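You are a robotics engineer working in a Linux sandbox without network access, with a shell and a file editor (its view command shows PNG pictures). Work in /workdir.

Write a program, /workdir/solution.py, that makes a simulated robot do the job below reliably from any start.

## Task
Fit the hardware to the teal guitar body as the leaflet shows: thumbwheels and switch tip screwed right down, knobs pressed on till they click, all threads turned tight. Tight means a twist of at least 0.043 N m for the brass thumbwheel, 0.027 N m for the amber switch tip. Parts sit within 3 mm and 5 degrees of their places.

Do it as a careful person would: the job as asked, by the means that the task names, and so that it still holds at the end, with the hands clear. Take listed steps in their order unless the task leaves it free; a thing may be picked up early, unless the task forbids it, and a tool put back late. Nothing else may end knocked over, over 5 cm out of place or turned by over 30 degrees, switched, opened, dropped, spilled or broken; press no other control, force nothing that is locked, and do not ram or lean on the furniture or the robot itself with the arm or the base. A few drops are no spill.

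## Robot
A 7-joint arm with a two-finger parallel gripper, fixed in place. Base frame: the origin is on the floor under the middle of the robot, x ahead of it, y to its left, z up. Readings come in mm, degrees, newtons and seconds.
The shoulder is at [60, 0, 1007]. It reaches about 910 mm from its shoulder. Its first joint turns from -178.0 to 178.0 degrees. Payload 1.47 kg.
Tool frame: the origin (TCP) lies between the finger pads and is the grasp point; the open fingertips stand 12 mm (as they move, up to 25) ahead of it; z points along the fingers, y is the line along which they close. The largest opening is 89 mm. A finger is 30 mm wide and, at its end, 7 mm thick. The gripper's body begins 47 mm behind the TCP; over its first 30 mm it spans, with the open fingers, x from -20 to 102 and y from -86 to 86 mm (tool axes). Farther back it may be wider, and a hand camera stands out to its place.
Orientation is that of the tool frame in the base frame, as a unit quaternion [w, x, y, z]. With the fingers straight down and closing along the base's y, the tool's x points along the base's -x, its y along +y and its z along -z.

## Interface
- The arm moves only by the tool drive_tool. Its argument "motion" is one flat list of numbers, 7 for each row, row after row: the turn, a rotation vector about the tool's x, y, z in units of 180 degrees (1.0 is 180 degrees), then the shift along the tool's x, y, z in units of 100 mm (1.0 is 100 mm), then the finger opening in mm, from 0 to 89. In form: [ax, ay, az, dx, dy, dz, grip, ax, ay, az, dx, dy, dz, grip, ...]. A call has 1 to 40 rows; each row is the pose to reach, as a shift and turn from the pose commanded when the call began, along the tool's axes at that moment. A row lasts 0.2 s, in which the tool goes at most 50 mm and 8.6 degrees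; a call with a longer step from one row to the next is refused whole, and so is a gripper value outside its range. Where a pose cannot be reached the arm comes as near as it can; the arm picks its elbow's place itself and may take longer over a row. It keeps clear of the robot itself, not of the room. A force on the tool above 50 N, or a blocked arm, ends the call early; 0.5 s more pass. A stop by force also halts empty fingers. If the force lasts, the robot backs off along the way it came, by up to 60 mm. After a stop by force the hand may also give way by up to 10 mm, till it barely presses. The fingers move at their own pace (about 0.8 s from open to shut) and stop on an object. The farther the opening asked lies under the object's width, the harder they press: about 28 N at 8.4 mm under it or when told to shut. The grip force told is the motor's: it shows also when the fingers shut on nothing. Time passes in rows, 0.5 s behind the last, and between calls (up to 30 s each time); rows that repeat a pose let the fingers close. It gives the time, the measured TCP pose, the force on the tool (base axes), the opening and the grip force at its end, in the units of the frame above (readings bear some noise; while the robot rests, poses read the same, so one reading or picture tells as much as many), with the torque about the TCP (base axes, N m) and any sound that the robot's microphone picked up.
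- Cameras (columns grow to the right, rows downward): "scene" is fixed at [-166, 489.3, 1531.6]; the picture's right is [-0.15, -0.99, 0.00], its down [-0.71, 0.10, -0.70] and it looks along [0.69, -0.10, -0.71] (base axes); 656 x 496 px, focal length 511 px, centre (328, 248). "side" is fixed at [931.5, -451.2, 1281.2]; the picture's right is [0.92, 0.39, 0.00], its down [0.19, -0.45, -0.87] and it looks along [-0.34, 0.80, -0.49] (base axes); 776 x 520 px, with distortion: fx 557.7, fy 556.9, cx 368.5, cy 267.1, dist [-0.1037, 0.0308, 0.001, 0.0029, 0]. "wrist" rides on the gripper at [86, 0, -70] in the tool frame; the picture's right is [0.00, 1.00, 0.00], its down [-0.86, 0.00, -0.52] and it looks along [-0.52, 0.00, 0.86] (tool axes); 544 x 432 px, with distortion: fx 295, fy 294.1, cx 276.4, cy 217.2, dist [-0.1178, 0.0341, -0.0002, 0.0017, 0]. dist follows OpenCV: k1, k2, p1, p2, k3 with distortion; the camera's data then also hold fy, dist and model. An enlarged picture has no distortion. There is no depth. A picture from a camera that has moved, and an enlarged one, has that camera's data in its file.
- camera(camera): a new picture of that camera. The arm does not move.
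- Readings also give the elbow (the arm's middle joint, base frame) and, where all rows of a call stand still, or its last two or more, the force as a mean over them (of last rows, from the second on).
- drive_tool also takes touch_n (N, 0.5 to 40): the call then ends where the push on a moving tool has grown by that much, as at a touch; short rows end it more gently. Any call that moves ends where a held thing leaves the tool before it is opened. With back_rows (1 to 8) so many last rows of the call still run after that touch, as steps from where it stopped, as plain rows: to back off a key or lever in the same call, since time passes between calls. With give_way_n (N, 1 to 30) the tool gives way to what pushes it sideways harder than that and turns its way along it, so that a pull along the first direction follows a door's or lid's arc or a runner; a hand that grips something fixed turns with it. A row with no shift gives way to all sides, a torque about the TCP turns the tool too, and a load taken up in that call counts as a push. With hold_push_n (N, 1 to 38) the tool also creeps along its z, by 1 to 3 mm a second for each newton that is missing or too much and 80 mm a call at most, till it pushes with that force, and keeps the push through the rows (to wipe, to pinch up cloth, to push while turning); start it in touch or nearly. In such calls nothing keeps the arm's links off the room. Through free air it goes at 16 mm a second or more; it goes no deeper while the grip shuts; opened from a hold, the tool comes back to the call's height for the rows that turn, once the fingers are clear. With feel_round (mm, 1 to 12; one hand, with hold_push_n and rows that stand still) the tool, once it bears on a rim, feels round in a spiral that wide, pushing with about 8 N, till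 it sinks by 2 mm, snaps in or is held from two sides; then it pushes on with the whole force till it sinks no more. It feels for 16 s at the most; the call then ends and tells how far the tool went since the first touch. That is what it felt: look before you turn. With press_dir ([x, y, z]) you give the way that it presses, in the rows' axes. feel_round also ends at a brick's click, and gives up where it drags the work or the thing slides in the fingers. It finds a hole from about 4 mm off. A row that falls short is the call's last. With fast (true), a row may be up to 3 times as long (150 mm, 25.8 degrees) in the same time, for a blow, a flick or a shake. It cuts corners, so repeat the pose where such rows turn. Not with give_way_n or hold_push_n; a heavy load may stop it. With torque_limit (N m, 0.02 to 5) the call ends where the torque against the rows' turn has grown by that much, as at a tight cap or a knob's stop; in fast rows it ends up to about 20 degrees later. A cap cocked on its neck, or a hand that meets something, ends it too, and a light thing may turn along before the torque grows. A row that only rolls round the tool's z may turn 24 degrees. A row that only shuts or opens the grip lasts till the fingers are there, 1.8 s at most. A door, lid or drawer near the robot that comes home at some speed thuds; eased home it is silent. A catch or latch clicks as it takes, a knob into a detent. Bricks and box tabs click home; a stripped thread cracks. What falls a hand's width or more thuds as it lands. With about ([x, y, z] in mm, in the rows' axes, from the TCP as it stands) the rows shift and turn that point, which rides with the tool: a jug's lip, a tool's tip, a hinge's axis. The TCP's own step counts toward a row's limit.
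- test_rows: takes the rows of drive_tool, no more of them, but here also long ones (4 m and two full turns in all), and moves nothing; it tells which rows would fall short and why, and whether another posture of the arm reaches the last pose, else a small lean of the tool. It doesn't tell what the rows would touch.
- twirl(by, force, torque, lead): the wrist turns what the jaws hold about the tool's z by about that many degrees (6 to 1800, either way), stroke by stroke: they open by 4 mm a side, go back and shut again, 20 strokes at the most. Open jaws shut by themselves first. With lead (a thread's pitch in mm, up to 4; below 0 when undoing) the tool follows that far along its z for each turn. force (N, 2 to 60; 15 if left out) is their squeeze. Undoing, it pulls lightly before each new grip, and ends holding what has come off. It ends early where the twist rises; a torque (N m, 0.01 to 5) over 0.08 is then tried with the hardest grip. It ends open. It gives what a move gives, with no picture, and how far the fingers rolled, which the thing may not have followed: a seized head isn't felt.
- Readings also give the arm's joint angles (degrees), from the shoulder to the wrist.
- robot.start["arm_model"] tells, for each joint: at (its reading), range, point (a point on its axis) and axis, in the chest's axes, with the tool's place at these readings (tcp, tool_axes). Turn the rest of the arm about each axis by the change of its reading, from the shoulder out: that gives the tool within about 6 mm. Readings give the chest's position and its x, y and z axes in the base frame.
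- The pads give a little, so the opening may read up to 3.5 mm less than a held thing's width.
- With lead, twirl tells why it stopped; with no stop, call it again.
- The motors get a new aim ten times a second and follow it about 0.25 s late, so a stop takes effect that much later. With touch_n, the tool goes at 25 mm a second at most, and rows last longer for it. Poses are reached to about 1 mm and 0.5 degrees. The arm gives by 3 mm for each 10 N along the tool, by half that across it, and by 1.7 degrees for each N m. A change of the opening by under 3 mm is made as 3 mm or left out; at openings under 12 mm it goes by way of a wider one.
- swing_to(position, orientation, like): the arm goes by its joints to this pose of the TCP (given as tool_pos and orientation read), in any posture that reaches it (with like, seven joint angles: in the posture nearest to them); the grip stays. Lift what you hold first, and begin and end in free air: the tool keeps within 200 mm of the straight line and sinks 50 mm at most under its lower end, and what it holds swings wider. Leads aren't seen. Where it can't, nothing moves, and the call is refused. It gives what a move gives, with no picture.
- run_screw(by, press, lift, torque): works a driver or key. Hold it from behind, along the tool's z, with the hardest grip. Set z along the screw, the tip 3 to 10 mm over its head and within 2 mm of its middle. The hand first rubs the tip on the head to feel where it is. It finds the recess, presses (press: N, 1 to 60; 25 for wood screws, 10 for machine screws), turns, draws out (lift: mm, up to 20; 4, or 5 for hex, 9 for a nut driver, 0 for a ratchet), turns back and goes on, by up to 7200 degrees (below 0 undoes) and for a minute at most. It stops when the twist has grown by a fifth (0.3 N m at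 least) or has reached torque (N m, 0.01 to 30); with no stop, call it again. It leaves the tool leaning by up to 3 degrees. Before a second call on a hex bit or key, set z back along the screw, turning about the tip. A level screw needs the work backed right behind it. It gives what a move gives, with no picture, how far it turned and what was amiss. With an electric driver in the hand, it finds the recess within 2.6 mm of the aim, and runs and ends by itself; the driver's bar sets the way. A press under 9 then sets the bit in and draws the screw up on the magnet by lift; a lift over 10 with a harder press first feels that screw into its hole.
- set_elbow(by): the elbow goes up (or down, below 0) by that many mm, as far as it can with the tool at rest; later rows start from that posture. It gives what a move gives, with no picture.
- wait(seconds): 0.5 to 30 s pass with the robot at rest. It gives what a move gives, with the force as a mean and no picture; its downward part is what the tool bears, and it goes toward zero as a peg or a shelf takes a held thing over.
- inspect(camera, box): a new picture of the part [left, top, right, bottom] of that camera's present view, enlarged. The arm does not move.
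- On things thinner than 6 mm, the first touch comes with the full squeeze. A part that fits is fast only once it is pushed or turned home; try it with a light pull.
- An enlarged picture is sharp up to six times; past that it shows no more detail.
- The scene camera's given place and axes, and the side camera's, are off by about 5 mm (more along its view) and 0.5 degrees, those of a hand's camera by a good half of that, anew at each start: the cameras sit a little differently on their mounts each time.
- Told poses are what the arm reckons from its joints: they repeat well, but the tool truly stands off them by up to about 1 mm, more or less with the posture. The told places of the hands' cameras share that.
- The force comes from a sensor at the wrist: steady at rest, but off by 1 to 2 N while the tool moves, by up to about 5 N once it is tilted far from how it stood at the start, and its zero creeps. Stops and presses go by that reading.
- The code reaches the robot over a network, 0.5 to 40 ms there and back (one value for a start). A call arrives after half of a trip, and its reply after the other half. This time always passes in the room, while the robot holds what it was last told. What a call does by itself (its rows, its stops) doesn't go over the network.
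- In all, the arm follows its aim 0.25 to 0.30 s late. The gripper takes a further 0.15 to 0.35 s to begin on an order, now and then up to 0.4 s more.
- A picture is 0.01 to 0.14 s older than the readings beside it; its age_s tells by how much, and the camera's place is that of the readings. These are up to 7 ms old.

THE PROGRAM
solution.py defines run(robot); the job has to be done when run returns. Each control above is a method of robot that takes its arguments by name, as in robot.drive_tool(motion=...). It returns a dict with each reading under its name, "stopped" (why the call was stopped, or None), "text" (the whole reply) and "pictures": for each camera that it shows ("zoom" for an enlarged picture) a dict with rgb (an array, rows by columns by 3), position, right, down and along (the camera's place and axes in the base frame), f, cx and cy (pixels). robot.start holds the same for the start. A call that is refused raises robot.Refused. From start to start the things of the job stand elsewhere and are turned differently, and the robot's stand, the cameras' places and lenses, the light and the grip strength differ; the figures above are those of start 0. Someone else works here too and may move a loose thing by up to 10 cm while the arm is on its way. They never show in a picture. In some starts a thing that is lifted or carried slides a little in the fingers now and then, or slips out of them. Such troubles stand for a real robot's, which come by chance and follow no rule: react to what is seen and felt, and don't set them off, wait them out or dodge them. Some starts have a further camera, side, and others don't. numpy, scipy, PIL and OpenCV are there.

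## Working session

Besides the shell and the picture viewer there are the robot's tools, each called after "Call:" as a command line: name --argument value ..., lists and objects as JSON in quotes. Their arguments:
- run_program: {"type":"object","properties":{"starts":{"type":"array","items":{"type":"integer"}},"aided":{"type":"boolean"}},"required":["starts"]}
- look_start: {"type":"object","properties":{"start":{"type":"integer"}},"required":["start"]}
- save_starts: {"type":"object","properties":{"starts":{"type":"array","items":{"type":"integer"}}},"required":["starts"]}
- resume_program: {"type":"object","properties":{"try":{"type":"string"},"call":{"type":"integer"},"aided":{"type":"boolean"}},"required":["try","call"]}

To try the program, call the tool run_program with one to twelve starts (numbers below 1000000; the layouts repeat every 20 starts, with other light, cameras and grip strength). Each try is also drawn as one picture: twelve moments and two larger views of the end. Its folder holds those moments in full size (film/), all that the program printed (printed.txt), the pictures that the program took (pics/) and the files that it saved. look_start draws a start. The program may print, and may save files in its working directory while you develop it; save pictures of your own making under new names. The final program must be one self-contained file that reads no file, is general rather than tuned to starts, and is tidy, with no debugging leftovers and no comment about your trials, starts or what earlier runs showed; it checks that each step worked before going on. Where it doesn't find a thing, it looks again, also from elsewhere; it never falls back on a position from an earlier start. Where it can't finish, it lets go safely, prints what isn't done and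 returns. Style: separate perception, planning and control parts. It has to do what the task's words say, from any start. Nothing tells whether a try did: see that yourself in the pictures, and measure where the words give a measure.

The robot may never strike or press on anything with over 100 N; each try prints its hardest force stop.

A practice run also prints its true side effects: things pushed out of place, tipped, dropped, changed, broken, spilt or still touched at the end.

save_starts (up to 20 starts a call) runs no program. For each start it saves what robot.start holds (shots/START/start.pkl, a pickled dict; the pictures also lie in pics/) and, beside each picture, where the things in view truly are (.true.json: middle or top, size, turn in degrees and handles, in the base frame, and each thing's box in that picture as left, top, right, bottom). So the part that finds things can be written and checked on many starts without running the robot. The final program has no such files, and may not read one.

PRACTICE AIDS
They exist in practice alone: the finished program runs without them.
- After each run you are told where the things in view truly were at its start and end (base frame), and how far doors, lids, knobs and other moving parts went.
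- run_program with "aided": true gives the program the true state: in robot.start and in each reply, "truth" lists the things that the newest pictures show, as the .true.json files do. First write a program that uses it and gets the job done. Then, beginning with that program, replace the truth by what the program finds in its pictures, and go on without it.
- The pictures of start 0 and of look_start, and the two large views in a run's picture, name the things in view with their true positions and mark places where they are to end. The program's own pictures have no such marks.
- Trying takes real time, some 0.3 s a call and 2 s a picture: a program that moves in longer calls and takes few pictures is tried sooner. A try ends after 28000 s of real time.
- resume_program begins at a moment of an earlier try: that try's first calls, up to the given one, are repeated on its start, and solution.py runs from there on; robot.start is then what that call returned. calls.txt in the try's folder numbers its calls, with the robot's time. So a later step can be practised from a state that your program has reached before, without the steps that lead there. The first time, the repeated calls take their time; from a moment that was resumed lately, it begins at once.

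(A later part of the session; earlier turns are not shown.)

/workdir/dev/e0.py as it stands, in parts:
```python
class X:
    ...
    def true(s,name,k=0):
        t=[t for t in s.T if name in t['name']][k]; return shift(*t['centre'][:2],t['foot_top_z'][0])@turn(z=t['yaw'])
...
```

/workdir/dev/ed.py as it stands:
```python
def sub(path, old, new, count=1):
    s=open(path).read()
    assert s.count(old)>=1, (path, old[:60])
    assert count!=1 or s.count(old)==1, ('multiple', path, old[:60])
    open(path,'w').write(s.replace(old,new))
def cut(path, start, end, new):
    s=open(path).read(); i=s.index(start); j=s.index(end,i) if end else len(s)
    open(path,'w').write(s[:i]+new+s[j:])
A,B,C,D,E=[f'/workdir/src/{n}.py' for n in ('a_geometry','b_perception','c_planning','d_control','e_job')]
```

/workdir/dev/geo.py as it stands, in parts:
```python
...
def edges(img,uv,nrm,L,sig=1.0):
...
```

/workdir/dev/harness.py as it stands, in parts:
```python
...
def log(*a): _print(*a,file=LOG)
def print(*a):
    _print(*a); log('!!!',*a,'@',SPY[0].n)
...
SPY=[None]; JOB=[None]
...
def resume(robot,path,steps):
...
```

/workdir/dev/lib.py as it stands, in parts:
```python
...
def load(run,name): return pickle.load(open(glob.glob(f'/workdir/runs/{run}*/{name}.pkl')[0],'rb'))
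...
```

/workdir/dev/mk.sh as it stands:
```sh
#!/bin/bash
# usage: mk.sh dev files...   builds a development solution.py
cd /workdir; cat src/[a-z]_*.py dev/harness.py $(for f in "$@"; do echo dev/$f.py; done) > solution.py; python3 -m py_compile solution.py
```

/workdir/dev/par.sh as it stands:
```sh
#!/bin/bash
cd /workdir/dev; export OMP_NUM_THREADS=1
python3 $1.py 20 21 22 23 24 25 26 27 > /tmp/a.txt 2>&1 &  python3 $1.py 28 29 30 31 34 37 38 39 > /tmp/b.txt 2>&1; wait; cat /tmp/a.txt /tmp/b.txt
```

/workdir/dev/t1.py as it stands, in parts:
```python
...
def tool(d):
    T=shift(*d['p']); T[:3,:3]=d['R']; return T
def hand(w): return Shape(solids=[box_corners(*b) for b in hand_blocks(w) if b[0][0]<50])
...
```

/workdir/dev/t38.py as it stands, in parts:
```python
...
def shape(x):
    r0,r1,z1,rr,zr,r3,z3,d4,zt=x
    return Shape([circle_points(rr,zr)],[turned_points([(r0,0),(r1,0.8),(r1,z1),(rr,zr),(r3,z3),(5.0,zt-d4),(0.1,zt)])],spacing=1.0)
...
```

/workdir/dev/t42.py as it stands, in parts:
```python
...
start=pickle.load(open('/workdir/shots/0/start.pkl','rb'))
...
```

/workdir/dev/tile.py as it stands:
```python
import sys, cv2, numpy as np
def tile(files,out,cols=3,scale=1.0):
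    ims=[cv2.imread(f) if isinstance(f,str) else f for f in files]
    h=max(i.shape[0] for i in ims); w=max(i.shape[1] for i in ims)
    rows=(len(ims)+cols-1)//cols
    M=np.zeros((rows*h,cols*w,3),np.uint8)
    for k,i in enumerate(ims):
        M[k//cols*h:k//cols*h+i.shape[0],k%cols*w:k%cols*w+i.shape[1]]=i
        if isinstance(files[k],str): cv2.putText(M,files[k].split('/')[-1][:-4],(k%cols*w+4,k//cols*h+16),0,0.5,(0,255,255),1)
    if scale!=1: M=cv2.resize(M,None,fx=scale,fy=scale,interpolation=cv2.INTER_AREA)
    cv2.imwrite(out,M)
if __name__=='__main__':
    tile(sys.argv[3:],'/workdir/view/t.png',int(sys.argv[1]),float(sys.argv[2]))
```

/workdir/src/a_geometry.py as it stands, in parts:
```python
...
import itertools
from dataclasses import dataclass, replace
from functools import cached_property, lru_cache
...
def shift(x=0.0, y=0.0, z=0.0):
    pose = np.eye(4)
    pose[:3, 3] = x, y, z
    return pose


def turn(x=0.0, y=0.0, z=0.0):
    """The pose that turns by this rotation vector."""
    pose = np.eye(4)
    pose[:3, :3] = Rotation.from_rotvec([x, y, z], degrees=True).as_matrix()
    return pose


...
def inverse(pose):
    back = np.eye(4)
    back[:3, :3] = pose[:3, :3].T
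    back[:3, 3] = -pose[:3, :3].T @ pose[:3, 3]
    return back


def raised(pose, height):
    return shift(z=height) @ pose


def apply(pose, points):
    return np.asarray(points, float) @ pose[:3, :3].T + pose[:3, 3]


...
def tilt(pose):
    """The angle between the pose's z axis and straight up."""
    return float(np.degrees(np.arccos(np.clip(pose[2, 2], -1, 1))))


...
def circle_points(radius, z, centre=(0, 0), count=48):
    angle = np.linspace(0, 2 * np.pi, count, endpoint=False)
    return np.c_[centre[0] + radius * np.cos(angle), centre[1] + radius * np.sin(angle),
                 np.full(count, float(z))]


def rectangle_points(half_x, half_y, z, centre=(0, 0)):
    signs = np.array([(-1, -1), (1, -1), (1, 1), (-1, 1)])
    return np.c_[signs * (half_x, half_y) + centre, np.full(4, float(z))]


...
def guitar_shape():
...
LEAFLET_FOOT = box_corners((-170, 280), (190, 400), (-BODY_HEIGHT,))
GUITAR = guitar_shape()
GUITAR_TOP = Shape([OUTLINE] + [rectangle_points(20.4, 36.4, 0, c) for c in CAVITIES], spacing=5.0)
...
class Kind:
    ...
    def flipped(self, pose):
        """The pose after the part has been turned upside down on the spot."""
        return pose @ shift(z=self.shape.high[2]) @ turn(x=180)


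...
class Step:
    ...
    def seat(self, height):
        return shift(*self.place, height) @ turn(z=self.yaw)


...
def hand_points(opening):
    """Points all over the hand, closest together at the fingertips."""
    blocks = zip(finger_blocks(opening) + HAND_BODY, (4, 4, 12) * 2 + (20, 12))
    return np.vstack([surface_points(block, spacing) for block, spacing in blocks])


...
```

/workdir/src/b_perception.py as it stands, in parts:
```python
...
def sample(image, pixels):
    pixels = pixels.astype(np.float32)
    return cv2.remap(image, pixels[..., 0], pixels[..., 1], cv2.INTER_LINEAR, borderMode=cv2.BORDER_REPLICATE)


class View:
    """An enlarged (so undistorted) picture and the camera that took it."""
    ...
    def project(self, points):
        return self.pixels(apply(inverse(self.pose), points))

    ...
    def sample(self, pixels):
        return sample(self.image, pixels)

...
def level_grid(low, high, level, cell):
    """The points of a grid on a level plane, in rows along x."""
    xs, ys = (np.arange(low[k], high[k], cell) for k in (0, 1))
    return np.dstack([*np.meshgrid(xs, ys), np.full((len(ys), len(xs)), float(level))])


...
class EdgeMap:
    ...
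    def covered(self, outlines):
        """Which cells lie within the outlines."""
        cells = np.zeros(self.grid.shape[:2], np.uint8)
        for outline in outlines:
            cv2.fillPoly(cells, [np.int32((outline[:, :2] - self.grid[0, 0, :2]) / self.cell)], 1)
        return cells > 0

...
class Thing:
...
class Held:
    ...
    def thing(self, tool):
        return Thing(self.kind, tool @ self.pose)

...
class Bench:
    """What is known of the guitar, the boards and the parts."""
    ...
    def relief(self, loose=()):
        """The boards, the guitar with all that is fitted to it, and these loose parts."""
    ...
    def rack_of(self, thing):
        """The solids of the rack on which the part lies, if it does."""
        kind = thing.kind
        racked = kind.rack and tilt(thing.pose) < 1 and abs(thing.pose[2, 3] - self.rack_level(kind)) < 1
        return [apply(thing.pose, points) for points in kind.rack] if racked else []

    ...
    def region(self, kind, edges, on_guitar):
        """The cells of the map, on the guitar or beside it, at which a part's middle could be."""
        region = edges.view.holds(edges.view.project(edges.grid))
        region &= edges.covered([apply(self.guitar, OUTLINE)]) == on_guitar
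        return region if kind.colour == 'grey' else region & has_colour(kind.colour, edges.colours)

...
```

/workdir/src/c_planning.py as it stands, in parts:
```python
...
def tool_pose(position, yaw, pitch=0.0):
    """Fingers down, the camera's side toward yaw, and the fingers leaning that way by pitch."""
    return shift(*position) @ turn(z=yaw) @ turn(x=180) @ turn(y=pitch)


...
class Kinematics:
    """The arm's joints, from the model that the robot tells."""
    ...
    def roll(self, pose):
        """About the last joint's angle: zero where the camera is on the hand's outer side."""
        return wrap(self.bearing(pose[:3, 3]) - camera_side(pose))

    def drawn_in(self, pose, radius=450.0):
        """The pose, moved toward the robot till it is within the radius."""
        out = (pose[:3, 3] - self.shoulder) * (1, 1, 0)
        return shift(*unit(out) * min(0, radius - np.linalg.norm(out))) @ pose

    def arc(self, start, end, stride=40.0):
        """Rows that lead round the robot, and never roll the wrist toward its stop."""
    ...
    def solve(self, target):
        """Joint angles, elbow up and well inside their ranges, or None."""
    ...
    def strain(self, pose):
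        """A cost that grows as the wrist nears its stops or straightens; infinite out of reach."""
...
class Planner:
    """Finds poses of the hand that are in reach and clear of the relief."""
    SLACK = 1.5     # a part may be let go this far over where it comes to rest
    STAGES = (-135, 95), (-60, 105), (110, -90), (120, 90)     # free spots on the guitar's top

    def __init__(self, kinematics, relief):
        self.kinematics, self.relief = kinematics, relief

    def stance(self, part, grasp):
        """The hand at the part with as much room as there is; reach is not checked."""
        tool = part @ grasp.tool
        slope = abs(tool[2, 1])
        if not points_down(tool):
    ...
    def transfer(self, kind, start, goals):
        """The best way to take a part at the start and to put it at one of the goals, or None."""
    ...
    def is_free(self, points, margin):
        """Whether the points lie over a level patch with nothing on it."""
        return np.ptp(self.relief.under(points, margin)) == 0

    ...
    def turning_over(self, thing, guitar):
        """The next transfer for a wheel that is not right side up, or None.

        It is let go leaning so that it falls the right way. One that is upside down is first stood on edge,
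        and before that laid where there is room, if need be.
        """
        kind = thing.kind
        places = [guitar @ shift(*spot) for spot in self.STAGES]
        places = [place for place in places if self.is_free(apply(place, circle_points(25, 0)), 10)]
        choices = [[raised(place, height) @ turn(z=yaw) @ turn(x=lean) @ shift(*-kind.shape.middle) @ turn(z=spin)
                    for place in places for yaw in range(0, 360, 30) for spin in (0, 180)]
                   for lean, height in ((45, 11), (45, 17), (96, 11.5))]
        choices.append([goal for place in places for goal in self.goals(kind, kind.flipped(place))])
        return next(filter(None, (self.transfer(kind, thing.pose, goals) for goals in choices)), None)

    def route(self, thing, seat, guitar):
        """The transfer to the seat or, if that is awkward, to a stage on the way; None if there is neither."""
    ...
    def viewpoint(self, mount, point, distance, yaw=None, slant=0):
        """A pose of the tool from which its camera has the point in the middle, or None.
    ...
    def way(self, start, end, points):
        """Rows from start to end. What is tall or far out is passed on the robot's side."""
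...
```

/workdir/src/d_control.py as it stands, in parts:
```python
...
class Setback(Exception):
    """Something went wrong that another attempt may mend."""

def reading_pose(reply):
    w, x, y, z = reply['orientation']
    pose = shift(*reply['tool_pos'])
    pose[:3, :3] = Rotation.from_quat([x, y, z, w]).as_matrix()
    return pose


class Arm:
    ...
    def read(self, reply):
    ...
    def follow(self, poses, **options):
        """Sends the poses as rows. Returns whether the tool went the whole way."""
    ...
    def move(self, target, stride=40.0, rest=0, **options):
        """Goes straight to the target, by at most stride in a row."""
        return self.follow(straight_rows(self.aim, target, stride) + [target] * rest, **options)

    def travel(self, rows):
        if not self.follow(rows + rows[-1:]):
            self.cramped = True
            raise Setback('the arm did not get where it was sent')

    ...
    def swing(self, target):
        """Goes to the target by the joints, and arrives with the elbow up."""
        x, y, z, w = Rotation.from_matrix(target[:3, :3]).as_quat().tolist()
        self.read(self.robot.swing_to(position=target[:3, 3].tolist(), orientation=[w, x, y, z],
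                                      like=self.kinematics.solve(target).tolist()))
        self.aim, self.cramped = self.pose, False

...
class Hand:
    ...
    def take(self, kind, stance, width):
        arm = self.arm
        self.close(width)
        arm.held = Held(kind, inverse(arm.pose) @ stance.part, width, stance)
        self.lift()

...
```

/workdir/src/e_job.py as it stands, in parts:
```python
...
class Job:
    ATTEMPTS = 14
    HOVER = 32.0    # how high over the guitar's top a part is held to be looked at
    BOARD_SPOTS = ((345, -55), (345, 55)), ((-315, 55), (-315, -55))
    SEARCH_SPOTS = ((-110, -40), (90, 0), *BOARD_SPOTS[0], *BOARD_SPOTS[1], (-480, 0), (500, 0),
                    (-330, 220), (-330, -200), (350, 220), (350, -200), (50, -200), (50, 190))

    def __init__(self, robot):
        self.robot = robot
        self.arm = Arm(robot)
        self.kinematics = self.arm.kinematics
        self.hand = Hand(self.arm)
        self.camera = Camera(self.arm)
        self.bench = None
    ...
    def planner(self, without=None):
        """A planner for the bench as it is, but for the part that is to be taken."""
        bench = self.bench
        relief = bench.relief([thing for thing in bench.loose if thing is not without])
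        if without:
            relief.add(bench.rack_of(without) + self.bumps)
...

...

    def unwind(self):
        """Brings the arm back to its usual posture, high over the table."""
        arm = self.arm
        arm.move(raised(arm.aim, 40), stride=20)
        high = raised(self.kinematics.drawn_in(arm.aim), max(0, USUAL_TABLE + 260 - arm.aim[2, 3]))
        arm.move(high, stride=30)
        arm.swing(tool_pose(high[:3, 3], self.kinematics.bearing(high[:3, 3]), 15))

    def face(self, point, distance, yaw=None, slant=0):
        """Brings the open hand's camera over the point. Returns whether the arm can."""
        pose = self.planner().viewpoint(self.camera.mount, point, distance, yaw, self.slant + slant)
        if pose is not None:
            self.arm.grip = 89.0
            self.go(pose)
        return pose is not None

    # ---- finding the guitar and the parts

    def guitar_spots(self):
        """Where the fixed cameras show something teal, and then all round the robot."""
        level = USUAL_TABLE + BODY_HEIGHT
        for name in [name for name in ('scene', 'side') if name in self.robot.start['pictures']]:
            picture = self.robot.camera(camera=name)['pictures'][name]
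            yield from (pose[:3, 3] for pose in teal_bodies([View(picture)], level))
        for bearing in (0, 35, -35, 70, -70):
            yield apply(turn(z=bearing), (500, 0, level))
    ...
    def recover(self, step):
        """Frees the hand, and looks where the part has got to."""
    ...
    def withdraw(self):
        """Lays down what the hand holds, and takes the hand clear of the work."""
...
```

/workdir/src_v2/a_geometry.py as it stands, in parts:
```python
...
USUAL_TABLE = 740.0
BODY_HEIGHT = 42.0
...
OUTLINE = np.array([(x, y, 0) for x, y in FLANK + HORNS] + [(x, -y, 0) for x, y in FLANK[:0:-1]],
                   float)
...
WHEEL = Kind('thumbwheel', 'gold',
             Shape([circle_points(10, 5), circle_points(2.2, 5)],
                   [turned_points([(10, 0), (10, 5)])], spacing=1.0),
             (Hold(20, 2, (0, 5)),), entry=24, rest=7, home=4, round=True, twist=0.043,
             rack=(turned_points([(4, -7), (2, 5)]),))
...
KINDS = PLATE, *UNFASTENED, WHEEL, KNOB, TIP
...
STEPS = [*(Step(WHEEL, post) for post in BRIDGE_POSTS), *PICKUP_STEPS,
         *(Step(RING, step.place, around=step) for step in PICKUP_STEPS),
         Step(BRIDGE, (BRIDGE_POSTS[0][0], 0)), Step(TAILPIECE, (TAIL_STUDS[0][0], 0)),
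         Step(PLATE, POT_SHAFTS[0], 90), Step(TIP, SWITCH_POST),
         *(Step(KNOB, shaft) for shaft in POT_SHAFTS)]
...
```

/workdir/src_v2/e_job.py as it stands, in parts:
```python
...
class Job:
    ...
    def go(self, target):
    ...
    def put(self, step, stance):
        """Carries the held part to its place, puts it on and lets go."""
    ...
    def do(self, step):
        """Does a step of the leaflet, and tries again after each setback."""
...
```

```bash
cd /workdir && cat > /tmp/e.py <<'E'
exec(open('/workdir/dev/ed.py').read())
sub(C,'''     # free spots on the guitar's top
''','''     # free spots on the guitar's top,
    RIM_STAGES = (-162, 0), (-156, 55), (-156, -55)            # and some that a level hand can get at
''')
sub(C,'''        places = [guitar @ shift(*spot) for spot in self.STAGES]
        places = [place for place in places if self.is_free(apply(place, circle_points(25, 0)), 10)]
        choices = [[raised(place, height) @ turn(z=yaw) @ turn(x=lean) @ shift(*-kind.shape.middle) @ turn(z=spin)
                    for place in places for yaw in range(0, 360, 30) for spin in (0, 180)]
                   for lean, height in ((45, 11), (45, 17), (96, 11.5))]
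        choices.append([goal for place in places for goal in self.goals(kind, kind.flipped(place))])
''','''
        def goals(spots, lean, height):
            places = [guitar @ shift(*spot, height) for spot in spots]
            return [place @ turn(z=yaw) @ turn(x=lean) @ shift(*-kind.shape.middle) @ turn(z=spin)
                    for place in places if self.is_free(apply(place, circle_points(15, 0)), 12)
                    for yaw in range(0, 360, 20) for spin in (0, 180)]

        choices = (goals(self.STAGES, 45, 11), goals(self.STAGES, 45, 17),
                   goals(self.STAGES + self.RIM_STAGES, 96, 11.5), goals(self.STAGES, 180, 4))
''')
sub(C,'''(self.transfer(kind, thing.pose, goals) for goals in choices)''','''(self.transfer(kind, thing.pose, choice) for choice in choices)''')
E
python3 /tmp/e.py; ls /tmp/bench*.pkl | wc -l; cat > dev/t43.py <<'E'
from lib import *
kin=Kinematics(pickle.load(open('/workdir/shots/0/start.pkl','rb')))
for s in map(int,sys.argv[1:]):
    G,boards,L=pickle.load(open(f'/tmp/bench{s}.pkl','rb')); b=Bench(G); b.boards=boards; b.loose=[Thing(KINDS[k],p,sc) for k,p,sc in L]; out=[]
    t=Thing(WHEEL,G@WHEEL.flipped(shift(21,-95,0))); p=Planner(kin,b.relief(b.loose))
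    for _ in range(2):
        t0=time.process_time(); r=p.route(t,G@STEPS[1].seat(7),G)
        rows=p.way(raised(r.take.tool,16),raised(r.put.tool,12),hand_points(20)); q=[kin.solve(x) for x in rows]
        out.append(f"c{r.cost:.1f} p{np.degrees(np.arcsin(r.take.tool[2,0])):.0f}/{np.degrees(np.arcsin(r.put.tool[2,0])):.0f} r{kin.roll(r.take.tool):.0f}/{kin.roll(r.put.tool):.0f} tilt{tilt(r.put.part):.0f} at{np.round(apply(inverse(G),r.put.part[:3,3]))} bad{sum(kin.strain(x)==np.inf for x in rows)} q6min{min(x[5] for x in q if x is not None):.0f} {time.process_time()-t0:.0f}s")
        t=Thing(WHEEL,raised(r.put.part@turn(x=-6),-1.5))
    print(s,' | '.join(out),flush=True)
E
dev/par.sh t43
```

```text
16
20 c9.8 p0/84 r7/114 tilt96 at[-158.  -55.   12.] bad0 q6min20 3s | c1.7 p60/3 r-69/2 tilt45 at[111. -88.   9.] bad0 q6min13 1s
21 c9.8 p-0/84 r-6/118 tilt96 at[-137.   95.   12.] bad0 q6min9 4s | c1.7 p60/3 r-66/-3 tilt45 at[111. -88.   9.] bad0 q6min9 2s
22 c9.7 p-0/84 r7/130 tilt96 at[-158.  -55.   12.] bad2 q6min18 3s | c1.9 p60/3 r-53/-1 tilt45 at[-136.   97.    9.] bad3 q6min10 2s
23 c9.8 p0/84 r1/134 tilt96 at[-164.    1.   12.] bad0 q6min16 3s | c1.9 p54/-3 r-49/1 tilt45 at[121.  92.   9.] bad3 q6min14 1s
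24 c9.8 p0/84 r2/124 tilt96 at[-137.   96.   12.] bad0 q6min14 4s | c1.7 p54/-3 r-59/-8 tilt45 at[121.  92.   9.] bad0 q6min17 1s
25 c9.8 p0/84 r-6/129 tilt96 at[-164.    1.   12.] bad0 q6min14 4s | c1.8 p54/-3 r-55/-4 tilt45 at[121.  92.   9.] bad0 q6min17 2s
26 c9.8 p0/84 r-3/107 tilt96 at[-164.    0.   12.] bad0 q6min15 3s | c1.6 p66/9 r-77/1 tilt45 at[-135.   97.    9.] bad0 q6min13 1s
27 c9.8 p-0/84 r3/114 tilt96 at[-164.    0.   12.] bad0 q6min16 4s | c1.7 p66/9 r-70/-0 tilt45 at[-60. 107.   9.] bad0 q6min10 2s
28 c9.8 p0/84 r-7/127 tilt96 at[-158.   56.   12.] bad2 q6min13 4s | c1.8 p60/3 r-56/2 tilt45 at[-135.   97.    9.] bad2 q6min9 2s
29 c9.8 p0/84 r-6/118 tilt96 at[-158.   55.   12.] bad0 q6min12 4s | c1.7 p54/-3 r-65/6 tilt45 at[121.  92.   9.] bad0 q6min13 1s
30 c9.8 p0/84 r-5/118 tilt96 at[-158.   55.   12.] bad0 q6min13 3s | c1.8 p66/9 r-65/1 tilt45 at[111. -88.   9.] bad3 q6min6 1s
31 c9.8 p-0/84 r5/113 tilt96 at[-164.    0.   12.] bad2 q6min18 4s | c1.7 p66/9 r-70/-0 tilt45 at[111. -88.   9.] bad0 q6min9 1s
34 c9.8 p-0/84 r-3/129 tilt96 at[-164.    1.   12.] bad0 q6min15 3s | c1.8 p54/-3 r-54/-9 tilt45 at[111. -88.   9.] bad0 q6min15 2s
37 c9.8 p0/84 r2/136 tilt96 at[-164.    1.   12.] bad0 q6min16 4s | c1.9 p54/-3 r-47/1 tilt45 at[121.  92.   9.] bad4 q6min13 2s
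38 c9.8 p0/84 r-5/119 tilt96 at[-164.    0.   12.] bad2 q6min14 4s | c1.7 p54/-3 r-64/7 tilt45 at[121.  92.   9.] bad0 q6min18 1s
39 c9.8 p-0/84 r-4/120 tilt96 at[-158.   55.   12.] bad0 q6min12 4s | c1.7 p54/-3 r-63/1 tilt45 at[111. -88.   9.] bad0 q6min13 2s
```

```bash
cd /workdir && cat > dev/r.py <<'E'

# ---------------- resume after a drop: dev/cases.txt lists try, call, state, steps
def run(robot):
    cases=[]
    for l in open('/workdir/dev/cases.txt'):
        name,call,k,steps=l.split(); t=[float(x.split()[1]) for x in open(f'/workdir/runs/{name}/calls.txt') if x.split()[0]==call][0]
        cases.append((abs(t-robot.start['time']),name,int(k),eval(steps)))
    _,name,k,steps=min(cases); log('CASE',name)
    j=resume(robot,f'/workdir/runs/{name}/state{k}.pkl',[]); arm=j.arm; SPY[0].n=0
    arm.aim=arm.pose; arm.grip=j.hand.clear=min(89,arm.opening)
    try:
        j.recover(STEPS[steps[0]])
        for s in steps: j.do(STEPS[s])
        j.withdraw()
    except Exception: print(traceback.format_exc())
E
sed -n 1,3p runs/024_start59/calls.txt; grep STATE runs/024_start54/log.txt runs/024_start61/log.txt | tail -4; grep -n "INJECT knob" -A3 runs/024_start61/log.txt | cut -c1-100
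cat > dev/cases.txt <<'E'
024_start59 95 1 [1]
024_start54 83 1 [1]
024_start56 29 0 [0,1]
024_start55 52 0 [0,1]
E
dev/mk.sh r; grep -E "^ *(95) " runs/024_start59/calls.txt; grep -E "^ *(8[0-9]|9[0-2]) " runs/024_start54/calls.txt
```

```text
1 0.1 s camera
2 1.2 s drive_tool
3 3.6 s swing_to
runs/024_start61/log.txt:STATE 8 call 408 cpu 57
runs/024_start61/log.txt:STATE 9 call 450 cpu 61
runs/024_start61/log.txt:STATE 10 call 519 cpu 79
runs/024_start61/log.txt:STATE 11 call 576 cpu 83
1194:INJECT knob 8 11
1195-   [T] 531 body 433,-13,773 y-88 t0 | pickup 432,1,783 y-89 t0 | ring 434,-83,786 y-88 t0 | pic
1196-   [531] drive 11r g33.8 t920.2 p[357.1,146.6,830.4] F[0.2,0.4,0.2] T0.02 w12.9/0.0 q[-116,16,1
1197-!!! Trying again: (injected) slipped. @ 531
95 193.0 s drive_tool
80 159.5 s drive_tool
81 162.8 s drive_tool
82 164.8 s drive_tool
83 165.8 s drive_tool
84 167.0 s drive_tool
85 168.2 s drive_tool
86 169.3 s drive_tool
87 170.5 s drive_tool
88 171.6 s drive_tool
89 172.6 s wait
90 174.2 s drive_tool
91 175.8 s drive_tool
92 175.8 s inspect
```

```bash
cd /workdir && grep STATE runs/024_start54/log.txt; sed -i 's/024_start54 83/024_start54 91/' dev/cases.txt; echo "024_start61 599 11 [11]" >> dev/cases.txt; dev/L 024_start61 576 602 150 | grep -v "^T" | cut -c1-110 | tail -22
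```

```text
STATE 0 call 18 cpu 20
STATE 1 call 92 cpu 26
!!! Trying again: the fingers cannot get at the knob. @ 587

===== knob (-130, -105)
[588] drive 3r g0.0 t1015.5 p[422.6,205.4,876.7] F[-0.3,0.4,0.6] T-0.01 w0.0/22.4
[589] drive 5r g0.0 t1017.1 p[422.9,205.9,926.5] F[-0.6,0.3,0.5] T-0.02 w0.0/22.5
[590] drive 15r g89.0 t1021.8 p[360.2,212.4,914.1] F[-0.8,0.1,0.0] T0.01 w88.8/0.0
round [422.5 205.4 760.72] knob(-166.3,-202.6,-32.1 t90 s0.49) knob(-216.7,6.0,-31.8 t88 s0.79)
[592] drive 5r g89.0 t1023.5 p[374.5,224.1,863.6] F[-0.9,0.5,0.5] T-0.01 w88.8/0.1
examine knob(-216.7,6.0,-31.8 t88 s0.79) knob(-216.2,6.8,-31.7 t88 s0.80)
!!! Trying again: the fingers cannot get at the knob. @ 594

===== knob (-130, -105)
[595] drive 3r g0.0 t1033.3 p[374.4,224.1,863.7] F[-0.9,0.8,0.6] T-0.04 w0.0/20.8
[596] drive 5r g0.0 t1034.8 p[373.7,223.9,914.2] F[-0.3,0.5,0.8] T-0.02 w0.0/20.3
[597] drive 10r g89.0 t1038.5 p[391.6,238.0,925.0] F[-0.9,-0.1,-0.2] T-0.01 w88.8/0.1
round [374.5 224.1 760.72] knob(-216.2,6.8,-31.7 t88 s0.80)
[599] set_e by=300 t1039.9 p[391.5,238.2,925.0] F[-0.1,0.3,0.0] T0.02 w88.8/0.0 ['out of reach, approached as 
[600] drive 6r g89.0 t1041.7 p[438.3,222.5,877.5] F[-0.5,0.6,0.5] T0.01 w88.8/0.1
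examine knob(-216.2,6.8,-31.7 t88 s0.80) knob(-216.5,6.6,-31.8 t88 s0.86)
!!! Trying again: the fingers cannot get at the knob. @ 602

===== knob (-130, -105)
```

Call:
resume_program --try "024_start59" --call 95 --aided true

```text
start 59: the program ran to its end; ended at 318 s after 95 calls; force stops 0; side effects: none; picture: runs/025_start59/film.png
truly, at the start (base frame, mm): teal guitar body middle [375.0, 282.0, 773.0], turned -46.0 degrees; black bridge pickup middle [633.0, 130.0, 761.0], turned -42.0 degrees; cream pickup ring middle [552.0, 41.0, 752.0], turned -42.0 degrees; gold neck pickup middle [701.0, 98.0, 761.0], turned 102.0 degrees; cream pickup ring middle [612.0, -13.0, 752.0], turned -42.0 degrees; six-saddle bridge middle [184.0, 563.0, 755.0], turned 47.0 degrees; black tailpiece middle [215.0, 596.0, 754.0], turned 47.0 degrees; white control plate middle [83.0, 457.0, 757.0], turned -43.0 degrees; brass thumbwheel middle [124.0, 558.0, 757.0], turned -43.0 degrees; black dome knob middle [80.0, 534.0, 757.0], turned -43.0 degrees; brass thumbwheel middle [182.0, 503.0, 757.0], turned -43.0 degrees; black dome knob middle [120.0, 496.0, 757.0], turned -43.0 degrees; amber switch tip middle [183.0, 447.0, 754.0], turned 47.0 degrees; hardware board middle [145.0, 522.0, 750.0], turned -43.0 degrees
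truly, at the end (base frame, mm): 
Trying again: the arm did not get where it was sent.
Trying again: the arm did not get where it was sent.
Trying again: it found no way there; nothing moved.
Trying again: it found no way there; nothing moved.
Trying again: it found no way there; nothing moved.
Trying again: it found no way there; nothing moved.
Trying again: it found no way there; nothing moved.
Trying again: it found no way there; nothing moved.
Trying again: it found no way there; nothing moved.
Trying again: it found no way there; nothing moved.
Trying again: it found no way there; nothing moved.
Trying again: it found no way there; nothing moved.
Trying again: it found no way there; nothing moved.
Trying again: it found no way there; nothing moved.
Traceback (most recent call last):
  File "solution.py", line 2536, in run
    for s in steps: j.do(STEPS[s])
                    ~~~~^^^^^^^^^^
  File "solution.py", line 2506, in _job_do
    return _do(self,step)
  File "solution.py", line 2409, in do
    raise Setback(f'the {step.kind.name} could not be fitted')
<run_path>.Setback: the thumbwheel could not be fitted
```

```bash
cd /workdir && dev/L 025_start59 0 40 330 | grep -v "^ *seek\|^$" | cut -c1-260 | head -50
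```

```text
CASE 024_start59
[1] drive 3r g34.1 t194.1 p[296.7,294.0,836.3] F[0.6,-0.2,-0.6] T0.0 w34.1/0.1 q[51,-5,0,146,0,38,-8]
[2] drive 5r g34.1 t195.6 p[296.4,293.7,886.1] F[0.3,0.1,-0.7] T0.0 w34.1/0.1 q[51,-11,0,143,0,48,-8]
[3] drive 8r g89.0 t198.6 p[303.5,279.6,858.6] F[0.5,-0.2,-0.5] T0.0 w88.9/0.0 q[64,-18,-19,159,18,23,-58]
track [-0.35 -1.12 -0.02 0. -0. 0.08] 0.84
check [ 0.12 -0.1 4.39 0. 0. -0. ] 0.00
[5] drive 5r g89.0 t200.3 p[298.1,287.3,919.4] F[0.7,-0.2,-0.4] T0.01 w88.9/0.1 q[59,-26,-14,155,12,36,-49]
round [296.7 293.8 760.87] ring(390.4,-32.4,-30.3 t0 s0.75) ring(310.6,-38.1,-30.2 t0 s0.78) pickub(302.2,81.6,-20.8 t0 s0.84) pickug(372.3,108.5,-20.8 t0 s0.67) bridg(-321.2,57.8,-26.6 t0 s0.75) tailp(-323.5,103.9,-27.5 t0 s0.79) thumb(-279.2,15.5,-24.4 t0 s0
STATE 1 call 6 cpu 3
===== thumbwheel (-52, -37)
[7] drive 10r g89.0 t205.6 p[188.2,491.2,875.1] F[0.4,-0.1,-0.5] T-0.01 w88.9/0.1 q[76,6,-4,131,26,30,-60]
chamfer 0.01 0.97
examine thumb(-279.2,15.5,-24.4 t0 s0.84) None
[9] drive 13r g89.0 t209.2 p[142.7,466.3,863.8] F[0.9,0.2,-0.2] T0.01 w88.9/0.1 q[94,1,-9,142,-78,27,113]
chamfer 0.01 0.98
examine thumb(-279.2,15.5,-24.4 t0 s0.84) None
[12] drive 15r g89.0 t213.6 p[189.7,551.7,917.7] F[0.6,-0.3,-0.5] T0.0 w88.9/0.1 q[74,12,0,116,20,38,-53]
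round [186.01 556.57 760.84] ring(390.4,-32.4,-30.3 t0 s0.75) ring(310.6,-38.1,-30.2 t0 s0.78) pickub(302.2,81.6,-20.8 t0 s0.84) pickug(372.3,108.5,-20.8 t0 s0.67) bridg(-321.2,57.8,-26.6 t0 s0.75) tailp(-323.5,103.9,-27.5 t0 s0.79) knob(-372.0,-36.7,-24.3 t0 
[14] drive 6r g89.0 t218.4 p[110.7,475.7,917.9] F[0.7,-0.1,-0.7] T0.01 w88.9/0.1 q[76,-4,4,135,22,35,-56]
round [106.65 480.41 760.84] ring(390.4,-32.4,-30.3 t0 s0.75) ring(310.6,-38.1,-30.2 t0 s0.78) pickub(302.2,81.6,-20.8 t0 s0.84) pickug(372.3,108.5,-20.8 t0 s0.67) bridg(-321.2,57.8,-26.6 t0 s0.75) tailp(-323.5,103.9,-27.5 t0 s0.79) knob(-372.0,-36.7,-24.3 t0 
[16] drive 9r g89.0 t223.1 p[261.1,336.7,918.4] F[0.8,-0.3,-0.5] T0.01 w88.9/0.1 q[60,-21,-5,151,18,36,-54]
round [259.41 342.88 760.84] ring(390.4,-32.4,-30.3 t0 s0.75) ring(310.6,-38.1,-30.2 t0 s0.78) pickub(302.2,81.6,-20.8 t0 s0.84) pickug(372.3,108.5,-20.8 t0 s0.67) bridg(-321.2,57.8,-26.6 t0 s0.75) tailp(-323.5,103.9,-27.5 t0 s0.79) knob(-372.0,-36.7,-24.3 t0 
[18] drive 7r g89.0 t229.2 p[139.2,391.7,877.3] F[0.8,-0.4,-0.7] T0.0 w88.9/0.0 q[74,-14,2,152,28,28,-63]
examine thumb(-241.7,-90.0,-22.6 t111 s0.78) None
[20] drive 13r g89.0 t233.9 p[95.2,364.7,865.3] F[0.6,-0.6,-0.4] T0.05 w88.9/0.1 q[85,-20,8,162,-73,27,112]
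examine thumb(-241.7,-90.0,-22.6 t111 s0.78) None
[23] drive 17r g89.0 t238.7 p[-3.0,387.5,918.2] F[0.9,-0.5,-0.2] T-0.01 w88.9/0.1 q[150,-36,-56,151,-28,38,-20]
round [ -8.36 390.83 760.84] ring(390.4,-32.4,-30.3 t0 s0.75) ring(310.6,-38.1,-30.2 t0 s0.78) pickub(302.2,81.6,-20.8 t0 s0.84) pickug(372.3,108.5,-20.8 t0 s0.67) bridg(-321.2,57.8,-26.6 t0 s0.75) tailp(-323.5,103.9,-27.5 t0 s0.79) knob(-372.0,-36.7,-24.3 t0 
[25] set_e by=300 t242.4 p[-2.5,387.7,918.4] F[0.5,-0.3,-0.7] T-0.01 w88.9/0.1 q[117,-22,-23,152,7,34,-46] ['out of reach, approached as far as the arm can: row 1']
[26] drive 5r g89.0 t243.9 p[-48.5,392.1,864.9] F[0.8,0.0,-0.6] T0.01 w88.9/0.0 q[127,-12,-25,152,19,24,-56]
examine thumb(-372.1,-231.9,-35.8 t85 s0.75) None
[28] drive 15r g89.0 t247.1 p[-67.7,362.4,856.6] F[0.5,-0.1,-0.4] T0.01 w88.9/0.1 q[74,-19,36,169,-19,-6,36] ["out of reach, approached as far as the arm can: row 9 (row 9: the arm would meet the robot's body; short by 2.0 mm and 3.0 degrees)"]
!!! Trying again: the arm did not get where it was sent. @ 28
===== thumbwheel (-52, -37)
[29] drive 3r g34.1 t249.0 p[-67.8,362.5,856.9] F[0.6,0.0,-0.3] T0.0 w34.3/0.1 q[74,-19,36,169,-19,-6,36]
[30] drive 5r g34.1 t250.5 p[-67.9,362.3,907.7] F[0.2,-0.1,-0.6] T-0.02 w34.3/0.0 q[99,-28,12,167,-19,9,34]
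[31] drive 3r g89.0 t252.2 p[-67.7,362.3,947.2] F[0.5,-0.3,-0.9] T0.0 w88.9/0.1 q[110,-34,0,164,-24,20,36]
[32] drive 2r g89.0 t253.1 p[-68.1,361.6,1000.1] F[0.7,-0.3,-0.7] T0.0 w88.9/0.1 q[118,-40,-6,158,-26,32,35]
[33] swing t254.6 p[-67.6,362.2,999.8] F[0.4,-0.1,-0.6] T-0.01 w88.9/0.0 q[107,-29,2,143,2,51,-2]
[34] drive 10r g89.0 t256.7 p[-74.8,338.5,962.6] F[0.5,-0.3,-0.2] T0.0 w88.9/0.1 q[135,-39,-20,158,-34,40,44] ["out of reach, approached as far as the arm can: row 4 (row 4: the arm would meet the robot's body; short by 9.0 mm and 4.0 degrees)"]
!!! Trying again: the arm did not get where it was sent. @ 34
===== thumbwheel (-52, -37)
[35] drive 3r g34.1 t258.8 p[-74.8,338.9,962.6] F[0.4,-0.2,-0.4] T-0.01 w34.1/0.1 q[135,-39,-20,158,-34,40,44]
[36] drive 5r g34.1 t260.3 p[-74.8,338.3,1012.9] F[0.4,0.1,-0.6] T-0.01 w34.1/0.0 q[142,-44,-22,151,-34,52,44]
[37] drive 3r g89.0 t262.0 p[-75.0,338.9,1052.5] F[0.5,0.0,-0.7] T0.0 w88.9/0.1 q[147,-46,-23,145,-34,60,44]
[38] drive 1r g89.0 t262.7 p[-75.0,338.8,1052.4] F[0.5,0.1,-0.8] T-0.01 w88.9/0.1 q[147,-46,-23,145,-34,60,44]
!!! Trying again: it found no way there; nothing moved. @ 39
FAULT Traceback (most recent call last):
File "solution.py", line 2390, in do
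self.recover(step)
```

View /workdir/runs/025_start59/film.png

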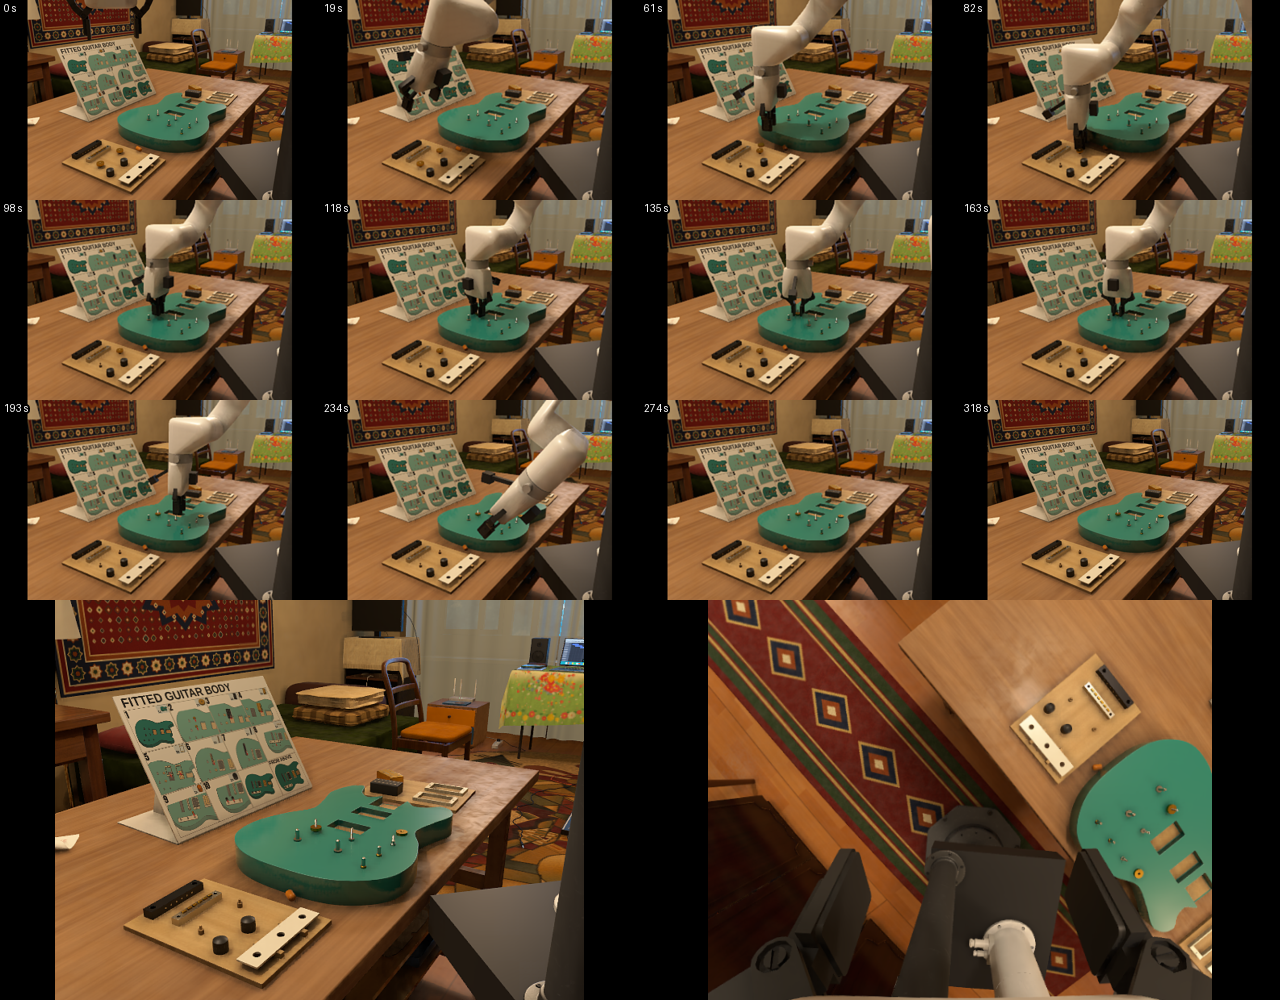

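```bash
cd /workdir && cat > /tmp/a.py <<'E'
exec(open('/workdir/dev/lib.py').read())
ims=[]
for s in range(20):
    st=pickle.load(open(f'/workdir/shots/{s}/start.pkl','rb')); v=View(st['pictures']['scene'])
    d=json.load(open(glob.glob(f'/workdir/shots/{s}/pics/*scene.true.json')[0])); d=d['things'] if isinstance(d,dict) else d
    g=[t for t in d if 'guitar' in t['name']][0]; G=shift(*g['centre'][:2],782)@turn(z=g['yaw'])@shift(x=-13.5)
    grid=level_grid((-600,-350),(650,400),-42,3.5); im=v.sample(v.project(apply(G,grid.reshape(-1,3)).reshape(grid.shape)))[:,:,::-1].astype(np.uint8).copy()
    for y in (-200,-250): cv2.line(im,(0,int((y+350)/3.5)),(400,int((y+350)/3.5)),(255,0,0))
    for x in (-500,550): cv2.line(im,(int((x+600)/3.5),0),(int((x+600)/3.5),400),(255,0,0))
    ims.append(im[::-1])
cv2.imwrite('/tmp/m.png',np.vstack([np.hstack(ims[k:k+5]) for k in range(0,20,5)]))
E
python3 /tmp/a.py
```

```text
(no output)
```

View /tmp/m.png

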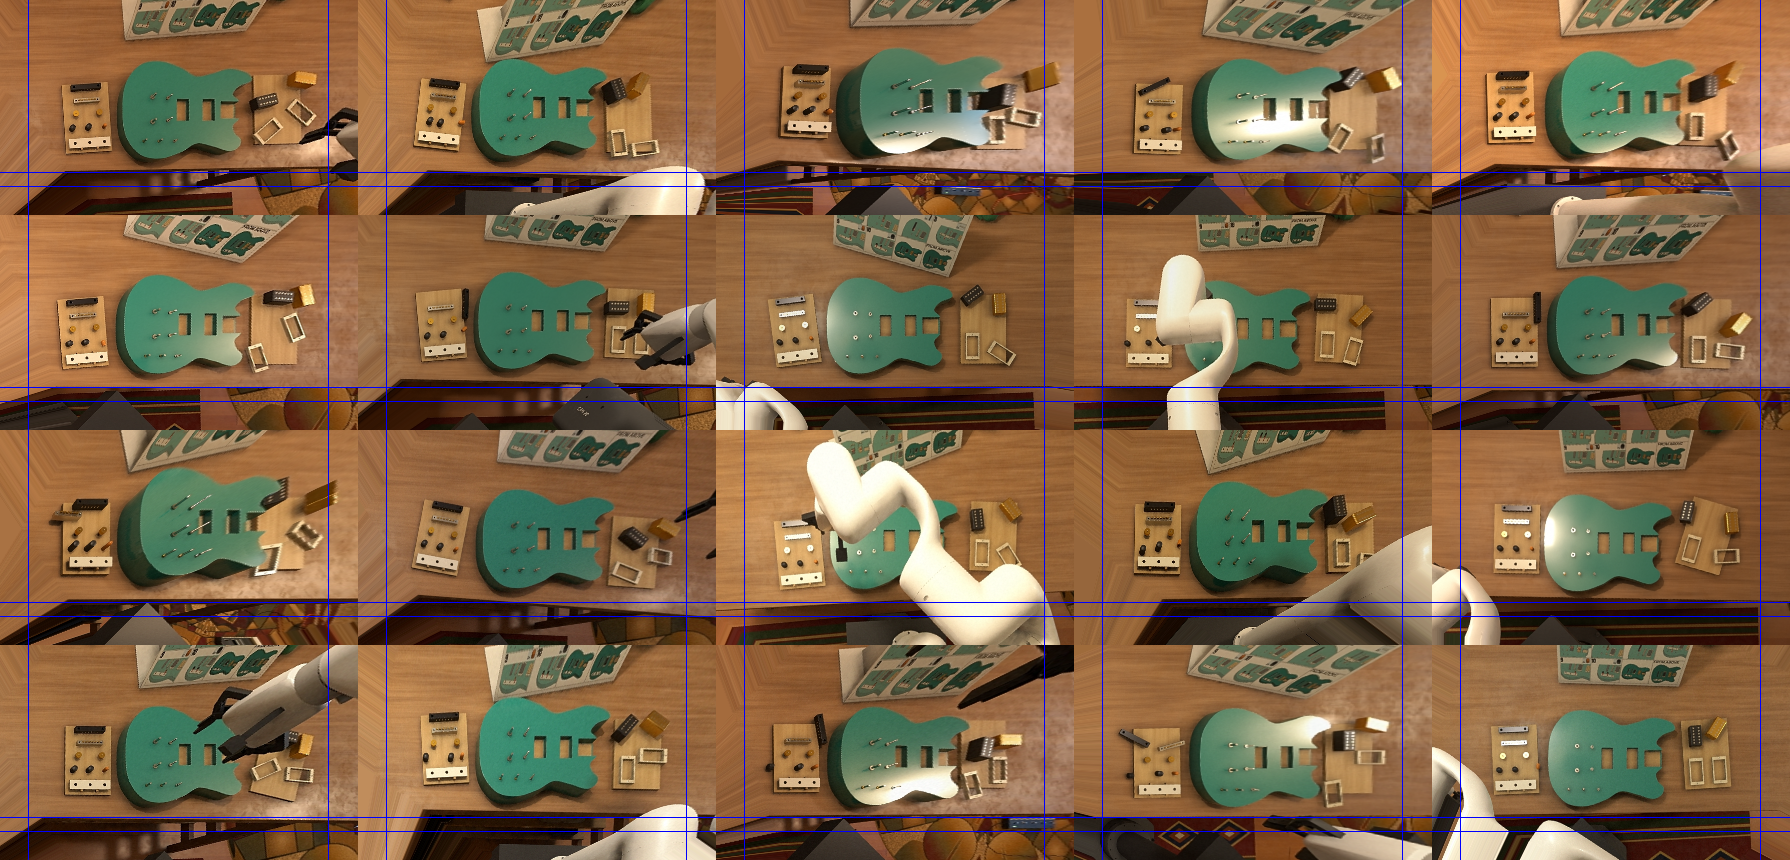

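```bash
cd /workdir && cat > /tmp/e.py <<'E'
exec(open('/workdir/dev/ed.py').read())
sub(A,'''GUITAR = guitar_shape()''','''TABLE_ZONE = rectangle_points(800, 400, -BODY_HEIGHT, (0, 185))
GUITAR = guitar_shape()''')
sub(B,'''        region &= edges.covered([apply(self.guitar, OUTLINE)]) == on_guitar
''','''        region &= edges.covered([apply(self.guitar, TABLE_ZONE)])
        region &= edges.covered([apply(self.guitar, OUTLINE)]) == on_guitar
''')
sub(E,'''(-330, 220), (-330, -200), (350, 220), (350, -200), (50, -200), (50, 190))''','''(-330, 220), (-250, -130), (350, 220), (300, -130), (50, -130), (50, 190))''')
cut(E,'    def unwind(self):','    # ---- finding the guitar','''    def unwind(self):
        """Brings the arm back to its usual posture, high over the table and toward the guitar."""
        arm, kinematics = self.arm, self.kinematics
        arm.move(raised(arm.aim, 40), stride=20)
        high = raised(kinematics.drawn_in(arm.aim), max(0, USUAL_TABLE + 300 - arm.aim[2, 3]))
        arm.move(high, stride=30)
        bearing = kinematics.bearing(self.bench.guitar[:3, 3])
        position = apply(shift(*kinematics.shoulder[:2], high[2, 3]) @ turn(z=bearing), (420, 0, 0))
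        try:
            arm.swing(tool_pose(position, bearing, 15))
        except self.robot.Refused:
            arm.follow(kinematics.arc(arm.aim, tool_pose(position, bearing, 15)))

    def face(self, point, distance, yaw=None, slant=0):
        """Brings the open hand's camera over the point. Returns whether the arm can."""
        for other in (0, 1):
            pose = self.planner().viewpoint(self.camera.mount, point, distance, yaw, self.slant + slant + other)
            if pose is not None:
                self.arm.grip = 89.0
                with suppress(Cramped):
                    self.go(pose)
                    return True
        return False

''')
sub(A,'from dataclasses','from contextlib import suppress\nfrom dataclasses')
sub(D,'''def reading_pose(reply):''','''class Cramped(Setback):
    """The arm fell short of a pose."""


def reading_pose(reply):''')
sub(D,'''raise Setback('the arm did not get where it was sent')''','''raise Cramped('the arm did not get where it was sent')''')
sub('dev/r.py','''    try:
        j.recover''','''    b=j.bench; gone=min((t for t in b.loose if t.kind is STEPS[steps[0]].kind),key=lambda t:-t.score,default=None)
    if gone and name not in('024_start54','024_start61'): b.loose.remove(gone); b.obstacles+=b.rack_of(gone)
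    try:
        j.recover''')
E
python3 /tmp/e.py; sed -i 's/024_start61 599 11/024_start61 594 11/' dev/cases.txt; dev/mk.sh r
```

```text
(no output)
```

Call:
resume_program --try "024_start59" --call 95 --aided true

```text
start 59: the program ran to its end; ended at 300 s after 57 calls; force stops 0; side effects: none; picture: runs/026_start59/film.png
truly, at the start (base frame, mm): teal guitar body middle [375.0, 282.0, 773.0], turned -46.0 degrees; black bridge pickup middle [633.0, 130.0, 761.0], turned -42.0 degrees; cream pickup ring middle [552.0, 41.0, 752.0], turned -42.0 degrees; gold neck pickup middle [701.0, 98.0, 761.0], turned 102.0 degrees; cream pickup ring middle [612.0, -13.0, 752.0], turned -42.0 degrees; six-saddle bridge middle [184.0, 563.0, 755.0], turned 47.0 degrees; black tailpiece middle [215.0, 596.0, 754.0], turned 47.0 degrees; white control plate middle [83.0, 457.0, 757.0], turned -43.0 degrees; brass thumbwheel middle [124.0, 558.0, 757.0], turned -43.0 degrees; black dome knob middle [80.0, 534.0, 757.0], turned -43.0 degrees; brass thumbwheel middle [182.0, 503.0, 757.0], turned -43.0 degrees; black dome knob middle [120.0, 496.0, 757.0], turned -43.0 degrees; amber switch tip middle [183.0, 447.0, 754.0], turned 47.0 degrees; hardware board middle [145.0, 522.0, 750.0], turned -43.0 degrees
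truly, at the end (base frame, mm): teal guitar body middle [375.0, 282.0, 773.0], turned -46.0 degrees; black bridge pickup middle [633.0, 130.0, 761.0], turned -42.0 degrees; cream pickup ring middle [552.0, 41.0, 752.0], turned -42.0 degrees; gold neck pickup middle [701.0, 98.0, 761.0], turned 102.0 degrees; cream pickup ring middle [612.0, -13.0, 752.0], turned -42.0 degrees; six-saddle bridge middle [183.0, 563.0, 755.0], turned 47.0 degrees; black tailpiece middle [214.0, 596.0, 754.0], turned 47.0 degrees; white control plate middle [82.0, 457.0, 757.0], turned -43.0 degrees; brass thumbwheel middle [355.0, 355.0, 789.0], turned -106.0 degrees; black dome knob middle [79.0, 534.0, 757.0], turned -43.0 degrees; brass thumbwheel middle [302.0, 303.0, 789.0], turned -54.0 degrees; black dome knob middle [120.0, 496.0, 757.0], turned -43.0 degrees; amber switch tip middle [200.0, 426.0, 746.0], turned 100.0 degrees; hardware board middle [144.0, 522.0, 750.0], turned -43.0 degrees; guitar hardware leaflet middle [656.0, 510.0, 873.0], turned -48.0 degrees
```

```bash
cd /workdir; dev/L 026_start59 0 140 330 -q | grep -v "^ *seek\|^$\|^round" | cut -c1-200 | head -70
```

```text
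CASE 024_start59
  T 84 body 375,282,773 y-46 t0 | pickup 633,130,761 y-42 t0 | ring 552,41,752 y-42 t0 | pickup 701,98,761 y102 t0 | ring 612,-13,752 y-42 t0 | bridge 183,563,755 y47 t0 | tailpi 214,596,754 y47 t0 | 
track [-0.36 -1.13 -0.02 0. -0. 0.07] 0.85
check [-0. -0.02 0.32 0. 0. 0. ] 0.01
STATE 1 call 6 cpu 3
===== thumbwheel (-52, -37)
chamfer 0.03 0.98
examine thumb(-47.1,-51.8,2.5 t0 s0.83) thumb(-47.1,-52.0,2.5 t0 s0.86)
plan w20 f1.5 c1.8 o32/32 p-0/0 r6/-7 at [294.28 289.19 808.38]
chamfer 0.04 0.86
measured thumb(-47.0,-51.4,2.5 t0 s0.86)
plan w20 f1.5 c1.8 o32/32 p-0/0 r6/-7 at [294.78 289.52 808.37]
  T 15 thumbw 296,291,791 y-68 t0
  T 16 thumbw 296,291,800 y-68 t0
  T 17 thumbw 297,295,816 y-54 t0
held [-0.24 0.77 -0.06 -0.14 -0.01 0. ] 0.99 [-0.24 0.7 -0.13 -0.23 -0.02 0. ] 0.99
track [ 0.23 0.19 -0.02 0. -0. -0.03] 0.86
seat [ 0.01 -0.01 -0.02 0. -0. -0. ] 0.86
  T 20 thumbw 302,304,811 y-54 t0
  T 22 thumbw 302,304,791 y-54 t0
[22] drive 12r g14.0 touch_n=5 t226.8 p[301.5,302.2,814.5] F[0.8,-0.1,0.1] T0.0 w18.5/18.3 q[46,0,6,146,0,34,-7] ['stopped in row 12: touch']
left -0.78 slack 1.1
track [-0.11 -0.3 0.02 0. 0. -0.03] 0.90
check [-0.07 0.12 -0.75 -0.05 -0.01 -0. ] 0.94
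  T 39 thumbw 302,303,789 y15 t0
[47] drive 15r g14.0 hold_push_n=3 torque_limit=0.05 t290.3 p[302.7,303.2,809.6] F[1.5,0.5,0.5] T-0.07 w18.5/16.6 q[34,1,18,145,-1,33,75] ['stopped in row 14: the torque grew by the amount asked']
track [ 0.13 0.9 -0.03 0. -0. 0.29] 0.71
check [ 0.13 -0.02 -0.05 -0. 0.05 -0. ] 0.96
```

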